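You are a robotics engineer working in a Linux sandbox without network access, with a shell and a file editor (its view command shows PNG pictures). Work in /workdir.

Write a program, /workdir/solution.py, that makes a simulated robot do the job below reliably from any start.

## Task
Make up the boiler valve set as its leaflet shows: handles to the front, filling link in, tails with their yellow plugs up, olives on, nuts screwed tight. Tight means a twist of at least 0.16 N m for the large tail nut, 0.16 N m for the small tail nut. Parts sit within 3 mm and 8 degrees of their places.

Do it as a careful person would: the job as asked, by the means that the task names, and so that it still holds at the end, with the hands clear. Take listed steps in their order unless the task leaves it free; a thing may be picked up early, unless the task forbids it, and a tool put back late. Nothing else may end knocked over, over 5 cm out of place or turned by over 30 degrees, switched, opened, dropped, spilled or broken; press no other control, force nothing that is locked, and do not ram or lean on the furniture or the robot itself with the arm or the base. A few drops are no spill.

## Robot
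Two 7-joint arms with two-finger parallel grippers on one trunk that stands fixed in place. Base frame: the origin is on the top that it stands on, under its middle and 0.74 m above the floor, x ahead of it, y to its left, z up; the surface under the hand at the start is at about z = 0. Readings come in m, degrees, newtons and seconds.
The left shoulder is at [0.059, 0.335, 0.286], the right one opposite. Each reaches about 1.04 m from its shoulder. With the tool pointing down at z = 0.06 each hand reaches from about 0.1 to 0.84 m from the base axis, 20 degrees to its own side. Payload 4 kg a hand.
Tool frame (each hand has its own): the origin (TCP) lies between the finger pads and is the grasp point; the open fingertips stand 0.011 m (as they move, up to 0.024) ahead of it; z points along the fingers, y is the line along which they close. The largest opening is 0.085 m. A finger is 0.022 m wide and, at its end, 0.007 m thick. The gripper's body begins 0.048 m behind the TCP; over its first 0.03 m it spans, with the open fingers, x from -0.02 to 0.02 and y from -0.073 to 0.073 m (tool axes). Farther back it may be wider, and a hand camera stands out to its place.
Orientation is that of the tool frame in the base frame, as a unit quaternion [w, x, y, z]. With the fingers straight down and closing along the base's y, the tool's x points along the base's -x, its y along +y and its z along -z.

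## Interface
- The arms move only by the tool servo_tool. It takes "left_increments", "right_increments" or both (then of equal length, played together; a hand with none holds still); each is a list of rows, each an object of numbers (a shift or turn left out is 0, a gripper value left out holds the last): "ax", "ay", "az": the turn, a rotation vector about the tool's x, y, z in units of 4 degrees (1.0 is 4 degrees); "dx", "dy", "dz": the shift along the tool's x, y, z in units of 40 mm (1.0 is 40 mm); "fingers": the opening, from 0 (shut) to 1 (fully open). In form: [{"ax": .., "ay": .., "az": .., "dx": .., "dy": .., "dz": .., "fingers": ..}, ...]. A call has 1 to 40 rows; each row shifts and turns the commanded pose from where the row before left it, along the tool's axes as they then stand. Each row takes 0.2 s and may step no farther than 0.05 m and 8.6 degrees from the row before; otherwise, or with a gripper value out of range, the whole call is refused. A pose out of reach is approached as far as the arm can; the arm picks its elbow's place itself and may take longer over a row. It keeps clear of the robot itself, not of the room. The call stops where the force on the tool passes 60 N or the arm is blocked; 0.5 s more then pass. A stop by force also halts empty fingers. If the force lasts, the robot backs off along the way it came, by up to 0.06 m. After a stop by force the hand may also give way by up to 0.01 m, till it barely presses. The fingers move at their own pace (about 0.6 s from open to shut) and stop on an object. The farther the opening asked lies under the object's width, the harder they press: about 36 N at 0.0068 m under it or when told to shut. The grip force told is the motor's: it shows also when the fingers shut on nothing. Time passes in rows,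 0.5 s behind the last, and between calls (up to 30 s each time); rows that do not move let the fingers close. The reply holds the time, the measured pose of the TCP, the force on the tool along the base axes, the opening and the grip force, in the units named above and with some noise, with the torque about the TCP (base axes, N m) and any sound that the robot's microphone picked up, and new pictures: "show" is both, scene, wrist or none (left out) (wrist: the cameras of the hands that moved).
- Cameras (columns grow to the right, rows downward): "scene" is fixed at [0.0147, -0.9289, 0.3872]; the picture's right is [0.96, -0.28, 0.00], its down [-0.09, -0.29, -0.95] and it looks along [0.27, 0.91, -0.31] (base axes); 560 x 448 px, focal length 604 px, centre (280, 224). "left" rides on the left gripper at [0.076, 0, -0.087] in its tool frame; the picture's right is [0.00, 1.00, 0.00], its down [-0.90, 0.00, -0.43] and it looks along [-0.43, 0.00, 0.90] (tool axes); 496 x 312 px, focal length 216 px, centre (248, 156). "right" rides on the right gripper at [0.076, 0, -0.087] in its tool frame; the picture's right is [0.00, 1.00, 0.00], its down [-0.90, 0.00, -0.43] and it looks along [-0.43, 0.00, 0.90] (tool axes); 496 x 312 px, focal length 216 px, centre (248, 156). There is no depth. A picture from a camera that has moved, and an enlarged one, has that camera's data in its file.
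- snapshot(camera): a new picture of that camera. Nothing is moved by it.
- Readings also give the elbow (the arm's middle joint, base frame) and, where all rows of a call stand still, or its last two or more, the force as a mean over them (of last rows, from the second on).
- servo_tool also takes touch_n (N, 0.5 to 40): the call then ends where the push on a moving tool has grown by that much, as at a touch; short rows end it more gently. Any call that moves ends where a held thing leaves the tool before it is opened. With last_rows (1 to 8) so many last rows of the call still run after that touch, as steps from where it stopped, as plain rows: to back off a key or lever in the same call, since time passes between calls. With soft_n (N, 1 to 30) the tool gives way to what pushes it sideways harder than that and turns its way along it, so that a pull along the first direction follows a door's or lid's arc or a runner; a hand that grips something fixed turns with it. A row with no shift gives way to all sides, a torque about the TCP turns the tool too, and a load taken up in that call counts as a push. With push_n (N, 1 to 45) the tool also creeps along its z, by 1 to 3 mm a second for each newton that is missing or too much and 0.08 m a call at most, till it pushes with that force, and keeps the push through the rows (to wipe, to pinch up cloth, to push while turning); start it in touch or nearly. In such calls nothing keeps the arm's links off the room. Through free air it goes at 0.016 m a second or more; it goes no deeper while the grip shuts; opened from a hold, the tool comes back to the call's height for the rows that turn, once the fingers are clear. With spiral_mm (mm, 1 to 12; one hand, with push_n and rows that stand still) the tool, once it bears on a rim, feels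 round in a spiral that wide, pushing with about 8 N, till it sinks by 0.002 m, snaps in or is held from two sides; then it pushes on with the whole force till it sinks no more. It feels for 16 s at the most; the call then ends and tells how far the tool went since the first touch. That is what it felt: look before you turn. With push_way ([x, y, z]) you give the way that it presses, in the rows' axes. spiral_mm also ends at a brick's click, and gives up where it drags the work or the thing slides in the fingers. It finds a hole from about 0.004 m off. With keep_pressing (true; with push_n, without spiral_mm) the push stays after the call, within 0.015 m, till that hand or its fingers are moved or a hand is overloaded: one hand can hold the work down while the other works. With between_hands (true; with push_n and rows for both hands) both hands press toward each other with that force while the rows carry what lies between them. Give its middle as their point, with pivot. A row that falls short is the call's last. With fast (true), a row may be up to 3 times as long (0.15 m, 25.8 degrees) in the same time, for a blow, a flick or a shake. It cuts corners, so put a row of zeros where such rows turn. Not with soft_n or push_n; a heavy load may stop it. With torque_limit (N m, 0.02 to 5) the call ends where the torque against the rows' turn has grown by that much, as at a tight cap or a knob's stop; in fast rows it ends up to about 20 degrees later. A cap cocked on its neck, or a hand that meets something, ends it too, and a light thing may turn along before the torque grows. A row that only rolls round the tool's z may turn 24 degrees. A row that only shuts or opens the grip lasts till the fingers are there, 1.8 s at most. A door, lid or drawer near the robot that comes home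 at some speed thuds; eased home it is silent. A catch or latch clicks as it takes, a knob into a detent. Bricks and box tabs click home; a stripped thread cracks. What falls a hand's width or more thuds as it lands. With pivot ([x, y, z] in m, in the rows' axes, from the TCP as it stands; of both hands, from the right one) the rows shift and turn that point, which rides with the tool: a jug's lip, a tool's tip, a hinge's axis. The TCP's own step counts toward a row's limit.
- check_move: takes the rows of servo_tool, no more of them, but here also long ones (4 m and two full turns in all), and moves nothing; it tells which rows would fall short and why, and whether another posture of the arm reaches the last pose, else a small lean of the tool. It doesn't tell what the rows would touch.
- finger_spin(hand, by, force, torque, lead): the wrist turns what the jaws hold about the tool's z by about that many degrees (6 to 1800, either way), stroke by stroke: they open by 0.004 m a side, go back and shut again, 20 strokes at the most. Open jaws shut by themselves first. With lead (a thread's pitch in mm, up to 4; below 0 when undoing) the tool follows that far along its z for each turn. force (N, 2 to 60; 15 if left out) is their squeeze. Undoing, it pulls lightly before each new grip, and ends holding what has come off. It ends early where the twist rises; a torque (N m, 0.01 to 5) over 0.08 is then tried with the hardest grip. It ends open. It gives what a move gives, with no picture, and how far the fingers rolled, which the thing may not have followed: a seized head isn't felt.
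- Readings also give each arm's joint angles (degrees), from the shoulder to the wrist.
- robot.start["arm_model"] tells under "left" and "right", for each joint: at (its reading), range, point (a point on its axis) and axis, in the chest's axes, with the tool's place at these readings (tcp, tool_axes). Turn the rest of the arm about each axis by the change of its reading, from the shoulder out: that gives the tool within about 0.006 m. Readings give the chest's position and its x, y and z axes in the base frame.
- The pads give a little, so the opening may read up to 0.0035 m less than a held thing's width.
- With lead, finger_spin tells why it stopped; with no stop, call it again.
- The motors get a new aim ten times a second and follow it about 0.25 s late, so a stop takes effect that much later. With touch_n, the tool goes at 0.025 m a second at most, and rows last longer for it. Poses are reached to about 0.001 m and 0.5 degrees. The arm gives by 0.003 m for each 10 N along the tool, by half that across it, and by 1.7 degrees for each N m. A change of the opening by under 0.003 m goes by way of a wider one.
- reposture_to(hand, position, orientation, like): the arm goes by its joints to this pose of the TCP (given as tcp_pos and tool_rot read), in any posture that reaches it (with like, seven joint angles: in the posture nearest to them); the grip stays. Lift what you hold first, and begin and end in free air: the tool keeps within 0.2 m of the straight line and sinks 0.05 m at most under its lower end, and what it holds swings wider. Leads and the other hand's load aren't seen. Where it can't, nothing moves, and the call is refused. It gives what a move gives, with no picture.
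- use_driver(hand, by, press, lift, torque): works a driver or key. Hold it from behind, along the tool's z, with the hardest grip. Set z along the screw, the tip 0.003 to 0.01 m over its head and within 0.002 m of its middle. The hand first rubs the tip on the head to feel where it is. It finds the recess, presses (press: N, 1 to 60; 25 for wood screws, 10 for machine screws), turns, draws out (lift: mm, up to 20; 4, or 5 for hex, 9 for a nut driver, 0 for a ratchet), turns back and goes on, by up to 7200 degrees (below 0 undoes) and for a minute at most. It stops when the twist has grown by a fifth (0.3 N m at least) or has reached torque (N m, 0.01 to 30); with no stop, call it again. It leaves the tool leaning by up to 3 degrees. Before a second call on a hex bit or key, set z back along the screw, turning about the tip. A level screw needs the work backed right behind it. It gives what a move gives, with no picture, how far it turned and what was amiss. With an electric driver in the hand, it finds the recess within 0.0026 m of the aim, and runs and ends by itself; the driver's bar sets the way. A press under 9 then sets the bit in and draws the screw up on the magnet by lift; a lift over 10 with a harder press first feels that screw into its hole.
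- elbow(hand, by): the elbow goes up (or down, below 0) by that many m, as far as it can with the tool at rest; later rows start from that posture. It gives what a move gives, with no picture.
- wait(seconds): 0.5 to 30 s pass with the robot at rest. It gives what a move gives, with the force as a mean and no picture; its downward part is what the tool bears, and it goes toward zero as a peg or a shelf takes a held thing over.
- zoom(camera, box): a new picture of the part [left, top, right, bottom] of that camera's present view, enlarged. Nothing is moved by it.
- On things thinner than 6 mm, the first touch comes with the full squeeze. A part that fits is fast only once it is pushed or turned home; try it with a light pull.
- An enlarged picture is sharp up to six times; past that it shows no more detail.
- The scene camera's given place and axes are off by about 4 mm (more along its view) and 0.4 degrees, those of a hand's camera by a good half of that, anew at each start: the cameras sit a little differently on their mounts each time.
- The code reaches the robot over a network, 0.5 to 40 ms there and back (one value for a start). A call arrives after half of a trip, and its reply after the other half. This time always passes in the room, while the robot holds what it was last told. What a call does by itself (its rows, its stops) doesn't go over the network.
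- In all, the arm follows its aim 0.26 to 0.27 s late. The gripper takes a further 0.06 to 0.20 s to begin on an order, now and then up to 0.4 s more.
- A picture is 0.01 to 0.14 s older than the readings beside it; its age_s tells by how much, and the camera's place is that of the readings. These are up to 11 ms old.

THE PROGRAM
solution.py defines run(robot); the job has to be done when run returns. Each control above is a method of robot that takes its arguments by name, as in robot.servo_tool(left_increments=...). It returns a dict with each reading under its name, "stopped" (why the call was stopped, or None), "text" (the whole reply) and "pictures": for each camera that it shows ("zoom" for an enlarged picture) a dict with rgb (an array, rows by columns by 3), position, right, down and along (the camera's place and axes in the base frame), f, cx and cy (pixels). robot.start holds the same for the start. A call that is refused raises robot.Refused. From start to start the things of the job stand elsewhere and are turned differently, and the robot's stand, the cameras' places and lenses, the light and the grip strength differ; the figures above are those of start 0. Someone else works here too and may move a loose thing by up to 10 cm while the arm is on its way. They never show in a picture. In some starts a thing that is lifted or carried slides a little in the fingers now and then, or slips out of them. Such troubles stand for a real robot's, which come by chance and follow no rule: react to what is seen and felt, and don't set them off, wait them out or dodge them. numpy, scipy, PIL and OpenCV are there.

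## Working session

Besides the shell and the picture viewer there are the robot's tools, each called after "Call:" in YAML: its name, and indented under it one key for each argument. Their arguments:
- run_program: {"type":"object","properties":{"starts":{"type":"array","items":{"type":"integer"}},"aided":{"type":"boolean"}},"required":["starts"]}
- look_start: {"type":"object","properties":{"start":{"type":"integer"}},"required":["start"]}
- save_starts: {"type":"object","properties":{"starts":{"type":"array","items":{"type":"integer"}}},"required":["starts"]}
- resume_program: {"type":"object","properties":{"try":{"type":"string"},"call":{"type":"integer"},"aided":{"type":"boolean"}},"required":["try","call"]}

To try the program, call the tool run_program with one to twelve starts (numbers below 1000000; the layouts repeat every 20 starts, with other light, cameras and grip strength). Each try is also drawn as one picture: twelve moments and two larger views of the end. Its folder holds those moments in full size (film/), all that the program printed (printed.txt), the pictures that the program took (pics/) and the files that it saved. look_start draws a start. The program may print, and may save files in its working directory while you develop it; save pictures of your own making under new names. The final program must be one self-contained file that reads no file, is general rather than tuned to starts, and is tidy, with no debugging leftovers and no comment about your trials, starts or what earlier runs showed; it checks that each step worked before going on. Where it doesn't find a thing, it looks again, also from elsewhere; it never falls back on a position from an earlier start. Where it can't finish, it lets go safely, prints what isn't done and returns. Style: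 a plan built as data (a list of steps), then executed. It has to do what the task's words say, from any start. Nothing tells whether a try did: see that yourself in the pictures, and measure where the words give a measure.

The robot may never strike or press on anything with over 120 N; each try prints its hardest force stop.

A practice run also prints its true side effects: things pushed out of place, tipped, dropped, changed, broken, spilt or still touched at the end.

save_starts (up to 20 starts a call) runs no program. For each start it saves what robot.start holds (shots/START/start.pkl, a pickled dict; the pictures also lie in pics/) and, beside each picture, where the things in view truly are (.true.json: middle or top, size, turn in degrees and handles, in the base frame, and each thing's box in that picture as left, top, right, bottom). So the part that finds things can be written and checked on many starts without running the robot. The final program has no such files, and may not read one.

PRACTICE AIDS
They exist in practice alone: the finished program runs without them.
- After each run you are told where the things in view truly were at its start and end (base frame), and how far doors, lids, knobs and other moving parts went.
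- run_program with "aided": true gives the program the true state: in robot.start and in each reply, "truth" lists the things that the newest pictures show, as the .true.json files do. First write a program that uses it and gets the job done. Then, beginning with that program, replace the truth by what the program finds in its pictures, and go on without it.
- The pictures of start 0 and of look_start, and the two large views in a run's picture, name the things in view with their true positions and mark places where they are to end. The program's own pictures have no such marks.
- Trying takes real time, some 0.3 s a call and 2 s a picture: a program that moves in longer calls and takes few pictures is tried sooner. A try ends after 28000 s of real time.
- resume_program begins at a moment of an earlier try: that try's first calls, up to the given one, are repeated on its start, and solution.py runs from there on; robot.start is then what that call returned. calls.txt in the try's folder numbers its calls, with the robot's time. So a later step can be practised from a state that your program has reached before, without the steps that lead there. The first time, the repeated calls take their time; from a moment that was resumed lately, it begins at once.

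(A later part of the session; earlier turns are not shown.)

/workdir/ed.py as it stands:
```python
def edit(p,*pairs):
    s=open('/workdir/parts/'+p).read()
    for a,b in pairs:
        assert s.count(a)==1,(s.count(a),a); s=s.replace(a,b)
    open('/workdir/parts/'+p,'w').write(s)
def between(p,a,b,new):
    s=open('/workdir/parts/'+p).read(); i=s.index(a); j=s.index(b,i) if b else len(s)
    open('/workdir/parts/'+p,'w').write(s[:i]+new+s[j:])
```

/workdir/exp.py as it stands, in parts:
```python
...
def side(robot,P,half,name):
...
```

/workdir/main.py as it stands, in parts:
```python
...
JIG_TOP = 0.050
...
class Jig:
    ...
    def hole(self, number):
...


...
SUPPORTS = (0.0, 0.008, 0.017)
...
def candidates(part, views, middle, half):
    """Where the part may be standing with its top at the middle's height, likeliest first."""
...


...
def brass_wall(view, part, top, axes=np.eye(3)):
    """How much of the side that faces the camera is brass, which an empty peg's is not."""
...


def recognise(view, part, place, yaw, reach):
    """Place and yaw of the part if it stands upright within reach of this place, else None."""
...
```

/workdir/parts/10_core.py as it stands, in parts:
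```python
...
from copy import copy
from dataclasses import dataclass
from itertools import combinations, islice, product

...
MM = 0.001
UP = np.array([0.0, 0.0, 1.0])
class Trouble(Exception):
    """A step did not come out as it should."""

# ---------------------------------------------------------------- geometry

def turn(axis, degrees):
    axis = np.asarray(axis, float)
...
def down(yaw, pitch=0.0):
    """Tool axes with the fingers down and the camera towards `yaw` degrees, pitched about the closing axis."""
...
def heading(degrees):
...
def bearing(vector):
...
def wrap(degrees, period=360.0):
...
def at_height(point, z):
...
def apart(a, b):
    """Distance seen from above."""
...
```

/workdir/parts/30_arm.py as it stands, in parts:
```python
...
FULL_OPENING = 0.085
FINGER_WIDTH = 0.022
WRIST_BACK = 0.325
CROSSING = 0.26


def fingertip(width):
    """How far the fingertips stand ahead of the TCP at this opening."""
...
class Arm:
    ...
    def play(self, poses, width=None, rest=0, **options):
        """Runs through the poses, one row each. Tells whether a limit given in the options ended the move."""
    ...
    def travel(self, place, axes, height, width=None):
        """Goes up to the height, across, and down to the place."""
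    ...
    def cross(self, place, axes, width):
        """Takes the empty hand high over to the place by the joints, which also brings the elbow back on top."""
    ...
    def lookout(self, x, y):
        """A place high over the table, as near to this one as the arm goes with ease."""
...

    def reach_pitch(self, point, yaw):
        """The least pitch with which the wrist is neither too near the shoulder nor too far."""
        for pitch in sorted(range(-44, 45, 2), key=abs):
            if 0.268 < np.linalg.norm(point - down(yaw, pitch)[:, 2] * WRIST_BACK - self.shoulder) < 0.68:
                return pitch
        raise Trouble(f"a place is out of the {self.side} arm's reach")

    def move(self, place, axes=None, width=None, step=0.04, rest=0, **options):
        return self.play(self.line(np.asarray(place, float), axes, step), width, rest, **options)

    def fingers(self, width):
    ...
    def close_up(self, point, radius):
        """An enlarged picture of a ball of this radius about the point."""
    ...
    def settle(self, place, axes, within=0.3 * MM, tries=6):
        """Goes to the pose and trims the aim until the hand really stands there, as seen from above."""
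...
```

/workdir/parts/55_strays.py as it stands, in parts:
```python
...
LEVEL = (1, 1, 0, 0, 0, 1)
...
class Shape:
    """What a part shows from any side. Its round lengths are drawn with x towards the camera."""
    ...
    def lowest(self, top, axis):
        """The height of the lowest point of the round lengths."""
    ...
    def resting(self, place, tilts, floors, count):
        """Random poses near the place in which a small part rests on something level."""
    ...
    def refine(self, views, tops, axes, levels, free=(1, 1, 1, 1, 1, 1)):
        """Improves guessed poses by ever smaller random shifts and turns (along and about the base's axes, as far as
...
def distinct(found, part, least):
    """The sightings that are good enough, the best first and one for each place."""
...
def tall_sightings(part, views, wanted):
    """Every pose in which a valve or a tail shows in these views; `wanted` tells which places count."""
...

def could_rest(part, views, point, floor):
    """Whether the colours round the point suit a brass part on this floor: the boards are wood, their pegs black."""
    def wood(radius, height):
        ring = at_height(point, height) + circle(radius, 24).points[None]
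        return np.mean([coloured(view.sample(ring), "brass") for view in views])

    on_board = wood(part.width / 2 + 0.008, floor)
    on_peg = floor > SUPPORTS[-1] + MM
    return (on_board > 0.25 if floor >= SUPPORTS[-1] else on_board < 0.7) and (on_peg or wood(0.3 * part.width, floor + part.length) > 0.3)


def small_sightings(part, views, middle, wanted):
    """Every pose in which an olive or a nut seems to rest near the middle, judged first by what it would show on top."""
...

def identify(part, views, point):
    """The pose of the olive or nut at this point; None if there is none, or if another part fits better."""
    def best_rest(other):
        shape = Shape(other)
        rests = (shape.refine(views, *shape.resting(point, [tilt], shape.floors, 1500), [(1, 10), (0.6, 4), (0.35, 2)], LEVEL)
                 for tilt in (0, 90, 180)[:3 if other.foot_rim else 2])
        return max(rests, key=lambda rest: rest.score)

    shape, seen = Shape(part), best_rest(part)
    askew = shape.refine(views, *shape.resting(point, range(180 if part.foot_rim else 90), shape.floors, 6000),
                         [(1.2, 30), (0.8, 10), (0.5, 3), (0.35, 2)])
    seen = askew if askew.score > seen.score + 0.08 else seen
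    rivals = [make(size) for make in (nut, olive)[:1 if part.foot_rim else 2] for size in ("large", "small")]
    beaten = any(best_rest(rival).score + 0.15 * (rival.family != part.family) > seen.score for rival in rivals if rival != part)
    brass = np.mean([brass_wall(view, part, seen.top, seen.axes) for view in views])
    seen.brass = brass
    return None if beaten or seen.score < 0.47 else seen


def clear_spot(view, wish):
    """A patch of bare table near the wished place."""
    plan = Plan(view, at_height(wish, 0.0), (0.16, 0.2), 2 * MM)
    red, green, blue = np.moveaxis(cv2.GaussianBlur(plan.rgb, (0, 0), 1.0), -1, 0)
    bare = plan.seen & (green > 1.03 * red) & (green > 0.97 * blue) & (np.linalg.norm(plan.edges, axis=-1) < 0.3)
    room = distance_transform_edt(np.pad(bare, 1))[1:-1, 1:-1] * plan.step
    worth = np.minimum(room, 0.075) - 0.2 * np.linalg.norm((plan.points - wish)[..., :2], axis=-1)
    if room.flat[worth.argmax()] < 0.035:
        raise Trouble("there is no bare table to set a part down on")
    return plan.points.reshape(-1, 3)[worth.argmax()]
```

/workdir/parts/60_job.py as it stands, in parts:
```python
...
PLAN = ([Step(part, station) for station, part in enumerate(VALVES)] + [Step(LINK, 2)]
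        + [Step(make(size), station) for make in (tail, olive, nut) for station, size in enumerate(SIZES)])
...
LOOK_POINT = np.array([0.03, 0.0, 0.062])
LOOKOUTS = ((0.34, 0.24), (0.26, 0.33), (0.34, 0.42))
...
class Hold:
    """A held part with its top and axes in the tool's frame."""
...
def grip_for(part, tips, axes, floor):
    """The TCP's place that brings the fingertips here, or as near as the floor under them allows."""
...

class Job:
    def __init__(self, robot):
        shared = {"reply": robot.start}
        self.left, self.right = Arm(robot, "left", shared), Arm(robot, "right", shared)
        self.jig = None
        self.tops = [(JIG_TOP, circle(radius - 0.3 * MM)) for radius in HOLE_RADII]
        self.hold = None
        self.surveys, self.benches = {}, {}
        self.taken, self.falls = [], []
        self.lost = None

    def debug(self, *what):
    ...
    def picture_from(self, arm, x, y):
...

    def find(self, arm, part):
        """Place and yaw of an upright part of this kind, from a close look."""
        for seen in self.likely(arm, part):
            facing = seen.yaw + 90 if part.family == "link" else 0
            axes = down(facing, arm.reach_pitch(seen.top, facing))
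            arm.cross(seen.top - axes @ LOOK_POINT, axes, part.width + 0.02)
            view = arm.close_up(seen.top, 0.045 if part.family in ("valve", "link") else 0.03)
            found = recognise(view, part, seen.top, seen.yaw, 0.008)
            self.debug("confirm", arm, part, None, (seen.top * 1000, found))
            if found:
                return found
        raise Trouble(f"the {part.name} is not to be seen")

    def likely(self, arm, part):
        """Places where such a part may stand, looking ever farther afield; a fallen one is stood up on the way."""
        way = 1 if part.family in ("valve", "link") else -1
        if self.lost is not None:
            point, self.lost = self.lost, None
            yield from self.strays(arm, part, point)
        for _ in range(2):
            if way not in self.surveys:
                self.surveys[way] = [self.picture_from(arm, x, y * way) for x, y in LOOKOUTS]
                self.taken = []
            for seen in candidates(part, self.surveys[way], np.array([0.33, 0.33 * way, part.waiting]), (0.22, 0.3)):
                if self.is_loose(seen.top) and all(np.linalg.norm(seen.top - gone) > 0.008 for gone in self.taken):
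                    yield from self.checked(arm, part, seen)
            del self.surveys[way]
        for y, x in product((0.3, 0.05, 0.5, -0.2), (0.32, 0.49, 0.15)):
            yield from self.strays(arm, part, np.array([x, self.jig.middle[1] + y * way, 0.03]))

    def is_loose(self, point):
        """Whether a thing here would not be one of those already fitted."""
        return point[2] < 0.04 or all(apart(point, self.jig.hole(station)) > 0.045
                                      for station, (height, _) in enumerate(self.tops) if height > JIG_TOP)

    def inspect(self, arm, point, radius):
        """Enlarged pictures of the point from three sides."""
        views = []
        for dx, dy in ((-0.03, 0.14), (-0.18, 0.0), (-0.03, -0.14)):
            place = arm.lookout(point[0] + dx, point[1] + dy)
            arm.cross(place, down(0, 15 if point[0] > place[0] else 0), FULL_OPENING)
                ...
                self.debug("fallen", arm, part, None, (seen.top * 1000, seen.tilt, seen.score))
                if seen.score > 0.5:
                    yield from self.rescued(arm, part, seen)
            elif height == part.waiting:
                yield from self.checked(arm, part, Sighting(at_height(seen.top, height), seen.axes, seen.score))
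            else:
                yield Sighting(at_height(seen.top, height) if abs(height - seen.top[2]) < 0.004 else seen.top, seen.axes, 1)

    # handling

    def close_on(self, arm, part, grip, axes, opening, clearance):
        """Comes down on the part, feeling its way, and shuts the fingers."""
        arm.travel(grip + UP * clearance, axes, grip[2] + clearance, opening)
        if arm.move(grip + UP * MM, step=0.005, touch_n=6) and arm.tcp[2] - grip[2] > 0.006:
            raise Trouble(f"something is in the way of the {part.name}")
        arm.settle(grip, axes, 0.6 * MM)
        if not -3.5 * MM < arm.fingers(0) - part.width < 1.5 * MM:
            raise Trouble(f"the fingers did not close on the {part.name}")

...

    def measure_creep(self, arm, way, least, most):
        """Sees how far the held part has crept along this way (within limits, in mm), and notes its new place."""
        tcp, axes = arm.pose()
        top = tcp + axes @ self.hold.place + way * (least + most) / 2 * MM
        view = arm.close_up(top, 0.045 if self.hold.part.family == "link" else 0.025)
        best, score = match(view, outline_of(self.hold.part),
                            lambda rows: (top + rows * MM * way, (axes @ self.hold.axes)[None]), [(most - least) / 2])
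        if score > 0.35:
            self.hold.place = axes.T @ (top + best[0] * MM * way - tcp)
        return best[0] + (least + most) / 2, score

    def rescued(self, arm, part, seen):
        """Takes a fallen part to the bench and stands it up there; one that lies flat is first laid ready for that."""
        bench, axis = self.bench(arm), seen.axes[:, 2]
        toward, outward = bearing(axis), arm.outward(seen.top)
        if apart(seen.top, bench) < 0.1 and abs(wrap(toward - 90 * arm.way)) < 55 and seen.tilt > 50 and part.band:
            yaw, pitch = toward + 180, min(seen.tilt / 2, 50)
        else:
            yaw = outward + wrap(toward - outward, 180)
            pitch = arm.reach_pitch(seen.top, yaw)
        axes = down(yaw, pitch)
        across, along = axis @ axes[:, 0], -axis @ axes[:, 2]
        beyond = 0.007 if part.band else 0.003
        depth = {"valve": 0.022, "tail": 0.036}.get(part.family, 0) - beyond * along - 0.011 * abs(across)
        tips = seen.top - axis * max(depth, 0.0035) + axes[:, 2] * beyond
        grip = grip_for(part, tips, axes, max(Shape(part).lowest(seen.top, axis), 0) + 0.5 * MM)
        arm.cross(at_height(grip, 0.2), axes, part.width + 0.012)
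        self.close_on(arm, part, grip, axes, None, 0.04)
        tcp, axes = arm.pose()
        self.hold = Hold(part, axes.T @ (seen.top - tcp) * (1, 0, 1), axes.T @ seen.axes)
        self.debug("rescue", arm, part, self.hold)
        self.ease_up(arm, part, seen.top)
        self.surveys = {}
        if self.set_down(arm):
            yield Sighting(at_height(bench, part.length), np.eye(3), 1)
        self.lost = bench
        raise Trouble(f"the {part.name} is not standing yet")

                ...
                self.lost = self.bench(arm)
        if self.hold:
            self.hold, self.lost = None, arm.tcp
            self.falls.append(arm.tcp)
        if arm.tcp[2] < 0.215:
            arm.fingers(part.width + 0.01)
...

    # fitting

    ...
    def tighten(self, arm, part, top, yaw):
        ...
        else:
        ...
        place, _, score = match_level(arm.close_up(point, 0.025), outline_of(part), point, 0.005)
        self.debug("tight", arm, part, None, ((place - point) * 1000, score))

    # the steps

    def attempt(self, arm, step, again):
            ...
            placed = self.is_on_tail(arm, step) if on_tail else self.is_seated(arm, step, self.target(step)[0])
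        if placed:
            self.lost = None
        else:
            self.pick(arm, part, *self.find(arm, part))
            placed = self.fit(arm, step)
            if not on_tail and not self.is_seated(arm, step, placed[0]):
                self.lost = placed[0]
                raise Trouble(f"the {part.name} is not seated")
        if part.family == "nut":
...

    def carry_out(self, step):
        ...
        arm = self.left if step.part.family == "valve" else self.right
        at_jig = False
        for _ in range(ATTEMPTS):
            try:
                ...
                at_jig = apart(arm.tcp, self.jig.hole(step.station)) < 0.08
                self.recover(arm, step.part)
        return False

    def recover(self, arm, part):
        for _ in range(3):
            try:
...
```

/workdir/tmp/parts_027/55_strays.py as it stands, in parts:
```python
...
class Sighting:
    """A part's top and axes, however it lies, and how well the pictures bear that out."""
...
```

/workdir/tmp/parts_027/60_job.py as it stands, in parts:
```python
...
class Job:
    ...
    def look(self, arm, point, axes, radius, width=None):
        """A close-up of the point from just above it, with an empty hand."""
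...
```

```bash
cd /workdir; cat > tmp/e1.py <<'E'
import sys; sys.path.insert(0,'/workdir')
from ed import *
between('55_strays.py','def identify(','def clear_spot','''def identify(part, views, point):
    """The pose of the olive or nut at this point; None if there is none, or if another part fits better."""
    def best_rest(other):
        shape = Shape(other)
        floors = [floor for floor in shape.floors if could_rest(other, views, point, floor)]
        rests = [shape.refine(views, *shape.resting(point, [tilt], floors, 1500), [(1, 10), (0.6, 4), (0.35, 2)], LEVEL)
                 for tilt in (0, 90, 180)[:3 if other.foot_rim else 2] if floors]
        return max(rests, key=lambda rest: rest.score, default=Sighting(point, np.eye(3), 0))

    shape, seen = Shape(part), best_rest(part)
    askew = shape.refine(views, *shape.resting(point, range(180 if part.foot_rim else 90), shape.floors, 6000),
                         [(1.2, 30), (0.8, 10), (0.5, 3), (0.35, 2)])
    if askew.score > seen.score + 0.08 > 0.4 and abs(wrap(askew.tilt, 180)) > 20 and all(
            brass_wall(view, part, askew.top, askew.axes) > 0.7 for view in views):
        seen = askew
    rivals = [make(size) for make in (nut, olive)[:1 if part.foot_rim else 2] for size in ("large", "small")]
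    beaten = any(best_rest(rival).score + 0.15 * (rival.family != part.family) > seen.score for rival in rivals if rival != part)
    return None if beaten or seen.score < 0.47 else seen


''')
edit('10_core.py',("combinations, islice","chain, combinations, islice"),('''

# ---------------------------------------------------------------- geometry''','''

class Missing(Trouble):
    """A part was looked for everywhere and not found."""


# ---------------------------------------------------------------- geometry'''))
between('30_arm.py','    def reach_pitch','    def move','''    def reaches(self, point, yaw, pitch):
        """Whether the wrist would be neither too near the shoulder nor too far."""
        return 0.268 < np.linalg.norm(point - down(yaw, pitch)[:, 2] * WRIST_BACK - self.shoulder) < 0.68

    def reach_pitch(self, point, yaw):
        """The least pitch with which the hand reaches the point."""
        for pitch in sorted(range(-44, 45, 2), key=abs):
            if self.reaches(point, yaw, pitch):
                return pitch
        raise Trouble(f"a place is out of the {self.side} arm's reach")

''')
edit('30_arm.py',("CROSSING = 0.26\n",'''CROSSING = 0.26
HAND_BALLS = np.array([(0, -35, -5, 15), (0, 35, -5, 15), (0, -45, -50, 22), (0, 45, -50, 22), (0, 0, -65, 25),
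                       (0, 0, -115, 42), (0, 0, -170, 48), (76, 0, -87, 26)]) * MM
'''))
edit('60_job.py',('''        self.taken, self.falls = [], []
        self.lost = None
''','''        self.taken, self.duds = [], []
        self.falls = {step.part.family: [] for step in PLAN}
'''))
between('60_job.py','    def find(self','    # handling','''    def find(self, arm, part):
        """Place and yaw of an upright part of this kind, from a close look. A fallen one is first stood up."""
        for _ in range(5):
            for seen in self.likely(arm, part):
                if sum(np.linalg.norm(seen.top - dud) < 0.008 for dud in self.duds) > 1:
                    continue
                if self.is_awkward(part, seen):
                    if self.rescue(arm, part, seen):
                        break
                elif found := self.look_closely(arm, part, seen):
                    return found
            else:
                raise Missing(f"the {part.name} is not to be seen")
        raise Trouble(f"the {part.name} does not stand up")

    def is_awkward(self, part, seen):
        """Whether the part lies askew, or so near the jig or the robot that it cannot be taken as usual."""
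        cramped = seen.top[0] < 0.16 or min(apart(seen.top, self.jig.hole(station)) for station in range(4)) < 0.06
        return part.family != "link" and (seen.tilt > 4 or cramped and seen.score > 0.6)

    def look_closely(self, arm, part, seen):
        facing = seen.yaw + 90 if part.family == "link" else 0
        if not any(arm.reaches(seen.top, facing, pitch) for pitch in (-30, 0, 30)):
            return None
        axes = down(facing, arm.reach_pitch(seen.top, facing))
        arm.cross(seen.top - axes @ LOOK_POINT, axes, part.width + 0.02)
        view = arm.close_up(seen.top, 0.045 if part.family in ("valve", "link") else 0.03)
        found = recognise(view, part, seen.top, seen.yaw, 0.008)
        self.debug("confirm", arm, part, None, (seen.top * 1000, found))
        return found

    def likely(self, arm, part):
        """Sightings of such a part: where one fell, on its board, there once more, and then ever farther afield."""
        def around(points):
            return (seen for point in points for seen in self.strays(arm, part, point))

        way = 1 if part.family in ("valve", "link") else -1
        afield = [np.array([x, self.jig.middle[1] + y * way, 0]) for y in (0.3, 0.08, 0.5, -0.14) for x in (0.32, 0.5, 0.14)]
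        return chain(around(self.falls[part.family][:3]), self.surveyed(arm, part, way), self.surveyed(arm, part, way),
                     around(afield))

    def surveyed(self, arm, part, way):
        """Where such a part may stand on the board on this side. Pictures in which none was found are not kept."""
        if way not in self.surveys:
            self.surveys[way] = [self.picture_from(arm, x, y * way) for x, y in LOOKOUTS]
            self.taken = []
        for seen in candidates(part, self.surveys[way], np.array([0.33, 0.33 * way, part.waiting]), (0.22, 0.3)):
            if not self.is_awkward(part, replace(seen, score=1)) and all(apart(seen.top, gone) > 0.008 for gone in self.taken):
                yield seen
        del self.surveys[way]

    def note_fall(self, part, point):
        self.falls[part.family] = [point] + [fall for fall in self.falls[part.family] if apart(fall, point) > 0.05]
        self.surveys = {}

    def is_loose(self, point):
        """Whether a thing here would not be one of those already fitted."""
        return point[2] < 0.04 or all(apart(point, self.jig.hole(station)) > 0.045
                                      for station, (height, _) in enumerate(self.tops) if height > JIG_TOP)

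    def inspect(self, arm, point, radius):
        """Enlarged pictures of the point from three sides."""
        views = []
        for dx, dy in ((-0.03, 0.14), (-0.18, 0.0), (-0.03, -0.14)):
            place = arm.lookout(point[0] + dx, point[1] + dy)
            arm.cross(place, down(0, 15 if point[0] > place[0] else 0), FULL_OPENING)
            views.append(arm.close_up(point, radius))
        return views

    def strays(self, arm, part, point):
        """Parts of this kind near the point in whatever pose, fallen ones first."""
        views = self.inspect(arm, at_height(point, 0.03), 0.125)
        heights = [part.waiting, *(support + part.length for support in SUPPORTS)]
        if part.family == "link":
            found = distinct([seen for z in heights for seen in candidates(part, views, at_height(point, z), 0.15)], part, 0.25)
        elif part.tall:
            found = sorted(tall_sightings(part, views, self.is_loose), key=lambda seen: seen.tilt < 20)
        else:
            found = small_sightings(part, views, point, self.is_loose)
        self.debug("strays", arm, part, None, (point * 1000, [(s.top * 1000, round(s.tilt), round(s.score, 2)) for s in found]))
        for seen in found:
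            if part.family != "link":
                middle = seen.top - seen.axes[:, 2] * part.length / 2
                views = self.inspect(arm, middle, 0.02 + part.length / 2)
                seen = examine(part, views, seen) if part.tall else identify(part, views, middle)
                self.debug("examined", arm, part, None, seen and (seen.top * 1000, round(seen.tilt), round(seen.score, 2)))
            if seen and seen.tilt < 4:
                height = min(heights, key=lambda z: abs(z - seen.top[2]))
                seen.top[2] = height if abs(height - seen.top[2]) < 0.004 else seen.top[2]
            if seen:
                yield seen

''')
edit('55_strays.py',('''def could_rest(''','''def examine(part, views, seen):
    """The exact pose of a valve or a tail from enlarged pictures; None if they do not bear the sighting out."""
    exact = Shape(part).refine(views, seen.top[None], seen.axes[None], [(1.5, 1), (1, 1), (0.6, 1), (0.4, 1)])
    return exact if exact.score > 0.5 else None


def could_rest('''))
edit('10_core.py',("import dataclass","import dataclass, replace"))
between('60_job.py','    def rescued(','    # fitting','''    def room_for_hand(self, grip, axes):
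        """The least gap between the hand in this pose and the table, the jig or what stands in it."""
        middles, radii = grip + HAND_BALLS[:, :3] @ axes.T, HAND_BALLS[:, 3]
        gaps = [middles[:, 2] - radii]
        for station, (height, _) in enumerate(self.tops):
            aside = np.linalg.norm((middles - self.jig.hole(station))[:, :2], axis=1) - (0.015 if height > 0.15 else 0.025)
            gaps.append(np.hypot(np.maximum(aside, 0), np.maximum(middles[:, 2] - height, 0)) - radii)
        return np.min(gaps)

    def rescue_grip(self, arm, part, seen, bench):
        """The hand's pose for taking a fallen part, leaning so that it can afterwards be turned towards upright."""
        axis = seen.axes[:, 2]
        toward = bearing(axis)
        if abs(axis[2]) > 0.95:
            wishes = [(seen.yaw + turned, -24 * (axis[2] < 0)) for turned in range(0, 360, 180 if part.handle else 60)]
        elif not part.tall:
            wishes = [(toward, -24), (toward + 180, 24)]
        elif apart(seen.top, bench) < 0.1 and abs(wrap(toward - 90 * arm.way)) < 55 and seen.tilt > 50:
            wishes = [(toward + 180, min(seen.tilt / 2, 50))]
        else:
            wishes = [(toward, 0), (toward + 180, 0)]
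        floor = max(Shape(part).lowest(seen.top, axis), 0) + 0.5 * MM
        options = []
        for rank, (yaw, wish) in enumerate(wishes):
            turned = abs(wrap(yaw - arm.outward(seen.top)))
            for pitch in range(-28, 51, 2):
                if turned < 165 and arm.reaches(seen.top, yaw, pitch):
                    axes = down(yaw, pitch)
                    beyond = 0.007 if part.tall else 0.004
                    depth = {"valve": 0.022, "tail": 0.036}.get(part.family, 0) + beyond * axis @ axes[:, 2]
                    depth = depth - FINGER_WIDTH / 2 * abs(axis @ axes[:, 0]) if part.tall else 0.55 * part.length
                    grip = grip_for(part, seen.top - axis * depth + axes[:, 2] * beyond, axes, floor)
                    cramped = 5 * max(0, 4 - self.room_for_hand(grip, axes) / MM)
                    backward = 40 * rank * (len(wishes) == 2 and not part.tall)
                    options.append((cramped + abs(pitch - wish) + backward + turned / 20, grip, axes))
        return min(options, key=lambda option: option[0])[1:] if options else None

    def rescue(self, arm, part, seen):
        """Takes a fallen part to the bench and turns it upright there, or nearer to that. False if it is out of reach."""
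        pose = self.rescue_grip(arm, part, seen, self.bench(arm))
        if pose is None:
            return False
        grip, axes = pose
        arm.cross(at_height(grip, CROSSING), axes, 1.16 * part.width + 0.01)
        arm.travel(grip - axes[:, 2] * 0.045, axes, CROSSING, touch_n=None)
        self.close_on(arm, part, seen.top, grip, axes)
        tcp, axes = arm.pose()
        self.hold = Hold(part, axes.T @ (seen.top - tcp) * (1, 0, 1), axes.T @ seen.axes)
        self.debug("rescue", arm, part, self.hold)
        self.ease_up(arm, part, seen.top)
        self.set_down(arm)
        return True

    def set_down(self, arm):
        """Puts the held part on the bench as nearly upright as the hand can lean; a long one stands or else lies flat."""
        part, axis = self.hold.part, self.hold.axes[:, 2]
        pitch = np.degrees(np.arctan2(axis[0], -axis[2]))
        outward = 90 * arm.way * np.sign(pitch)
        if not part.tall:
            axes = down(-45 * arm.way * (pitch > 10), np.clip(pitch, -28, 55))
        elif abs(pitch) < 58:
            axes = down(-outward * (abs(pitch) > 10), pitch)
        else:
            axes = down(outward, pitch - 90 * np.sign(pitch))
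        arm.move(at_height(arm.aim[0], max(arm.aim[0][2], CROSSING)), step=0.02)
        bench, upright = self.bench(arm), abs(axes[2] @ axis)
        middle = at_height(bench, upright * part.length / 2 + np.sqrt(max(0, 1 - upright ** 2)) * part.width / 2)
        rest = middle - axes @ (self.hold.place - axis * part.length / 2)
        arm.travel(rest + UP * (0.05 if part.handle and upright < 0.9 else 0.025), axes, CROSSING)
        self.check_hold(arm)
        arm.move(rest - UP * 0.008, step=0.003, touch_n=3)
        self.debug("set down", arm, part, self.hold, (round(pitch), (arm.tcp - rest) * 1000))
        self.hold = None
        self.note_fall(part, bench)
        arm.play([], arm.width + 0.004, rest=3)
        arm.fingers(part.width + 0.02)
        arm.move(arm.aim[0] - axes[:, 2] * 0.05, step=0.015)
        arm.move(at_height(arm.aim[0], 0.22), step=0.025)

    def let_go(self, arm, part):
        """After trouble: sets a part that is still held down on the bench, and takes the hand up."""
        arm.aim, self.surveys = arm.pose(), {}
        arm.play([], rest=3)
        if self.hold and self.is_held(arm):
            if not arm.move(arm.aim[0] + UP * max(0.0, 0.225 - arm.aim[0][2]), step=0.005, touch_n=15):
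                self.set_down(arm)
        if self.hold:
            self.hold = None
            self.note_fall(part, arm.tcp)
        if arm.tcp[2] < 0.215:
            arm.fingers(1.16 * part.width + 0.008)
            arm.move(at_height(arm.aim[0], 0.22), step=0.02)

''')
between('60_job.py','    def close_on(','    def measure_creep','''    def close_on(self, arm, part, top, grip, axes):
        """Comes in on the part, feeling its way, and shuts the fingers."""
        self.duds.append(top)
        if arm.move(grip + UP * MM, step=0.005, touch_n=6) and np.linalg.norm(arm.tcp - grip) > 0.006:
            raise Trouble(f"something is in the way of the {part.name}")
        arm.settle(grip, axes, 0.6 * MM)
        if not fits_fingers(part, arm.fingers(0)):
            raise Trouble(f"the fingers did not close on the {part.name}")
        self.duds.pop()

    def ease_up(self, arm, part, top):
        """Lifts the part off its board. An olive sits tight on its peg and is worked loose."""
        if part.family == "olive":
            start, axes = arm.aim
            twists = [turn(UP, 4 * (-1) ** k) for k in range(1, 9)] + [np.eye(3)]
            arm.play((top + twist @ (start - top) + UP * 0.4 * MM * k, twist @ axes) for k, twist in enumerate(twists, 1))
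        arm.move(arm.aim[0] + UP * 0.014, step=0.005, touch_n=6 if part.family == "valve" else 3.5)
        self.check_hold(arm)

    def is_held(self, arm):
        return fits_fingers(self.hold.part, arm.width)

    def check_hold(self, arm):
        if not self.is_held(arm):
            raise Trouble(f"the {self.hold.part.name} slipped out of the fingers")

    def pick(self, arm, part, place, yaw):
        outward = arm.outward(place)
        facing = {"valve": outward + np.clip(wrap(yaw - outward), -165, 165), "link": yaw + 90,
                  "nut": outward + wrap(yaw - outward, 60)}.get(part.family, 0)
        axes = down(facing, arm.reach_pitch(place, facing))
        floor = SUPPORTS[-1] if abs(place[2] - part.waiting) < MM else place[2] - part.length
        grip = grip_for(part, place + (axes[:, 2] - UP) * part.cover / 2, axes, floor)
        above = grip + UP * (part.cover + 0.006)
        arm.travel(above, axes, above[2], part.width + (0.02 if part.length > 0.03 else 0.012))
        self.close_on(arm, part, place, grip, axes)
        tcp, axes = arm.pose()
        self.taken.append(place)
        self.hold = Hold(part, axes.T @ (place - tcp) * (1, 0, 1),
                         axes.T @ turn(UP, yaw if part.family in ("valve", "link") else facing))
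        self.debug("gripped", arm, part, self.hold)
        self.ease_up(arm, part, place)
        if part.family == "olive":
            shift = self.measure_creep(arm, heading(facing), -3, 4)
            self.debug("shift", arm, part, self.hold, shift)

''')
edit('60_job.py',('''class Job:
''','''def fits_fingers(part, opening):
    """Whether fingers at this opening can be holding the part; a nut may be held across its corners."""
    return -3.5 * MM < opening - part.width < (0.17 * part.width if part.family == "nut" else 2.5 * MM)


class Job:
'''),("        arm.travel(grip - axes[:, 2] * 0.045, axes, CROSSING, touch_n=None)\n","        arm.move(at_height(grip - axes[:, 2] * 0.04, CROSSING))\n        arm.move(grip - axes[:, 2] * 0.04, step=0.01, touch_n=6)\n"),
('''        if placed:
            self.lost = None
        else:
''','''        if not placed:
'''),("                self.lost = placed[0]\n","                self.note_fall(part, placed[0])\n"),
('''        at_jig = False
''','''        at_jig, misses, self.duds = False, 0, []
'''),('''                self.recover(arm, step.part)
''','''                self.recover(arm, step.part)
                misses += isinstance(trouble, Missing)
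                if misses == 2:
                    break
'''),
('''        self.debug("tight", arm, part, None, ((place - point) * 1000, score))
''','''        self.debug("tight", arm, part, None, ((place - point) * 1000, score))
        if score > 0.3 and apart(place, point) > 2 * MM:
            raise Trouble(f"the {part.name} binds before it is down")
'''))
E
python3 tmp/e1.py; python3 build.py; python3 -c "import main"; grep -n "lost\|part.band" parts/60_job.py
```

```text
376:        clear = 0.14 if part.band else max(0.115, *(height for height, _ in self.tops)) + 0.012
```

```bash
cd /workdir; ls; wc -l parts/*
```

```text
__pycache__
ba.py
ba2.py
ba3.py
build.py
cal0.pkl
dbg.sh
dev.py
devrun.py
drop.py
ed.py
exp.py
hist.py
lg.sh
main.py
mont.py
odd.py
odd2.py
parts
pics
rec.py
runs
shots
solution.py
start0
t1.py
t10.py
t11.py
t12.py
t2.py
t3.py
t4.py
t5.py
t6.py
t7.py
t8.py
t9.py
tmp
   74 parts/10_core.py
  191 parts/20_view.py
  173 parts/30_arm.py
   79 parts/40_jig.py
  176 parts/50_parts.py
  238 parts/55_strays.py
  551 parts/60_job.py
 1482 total
```

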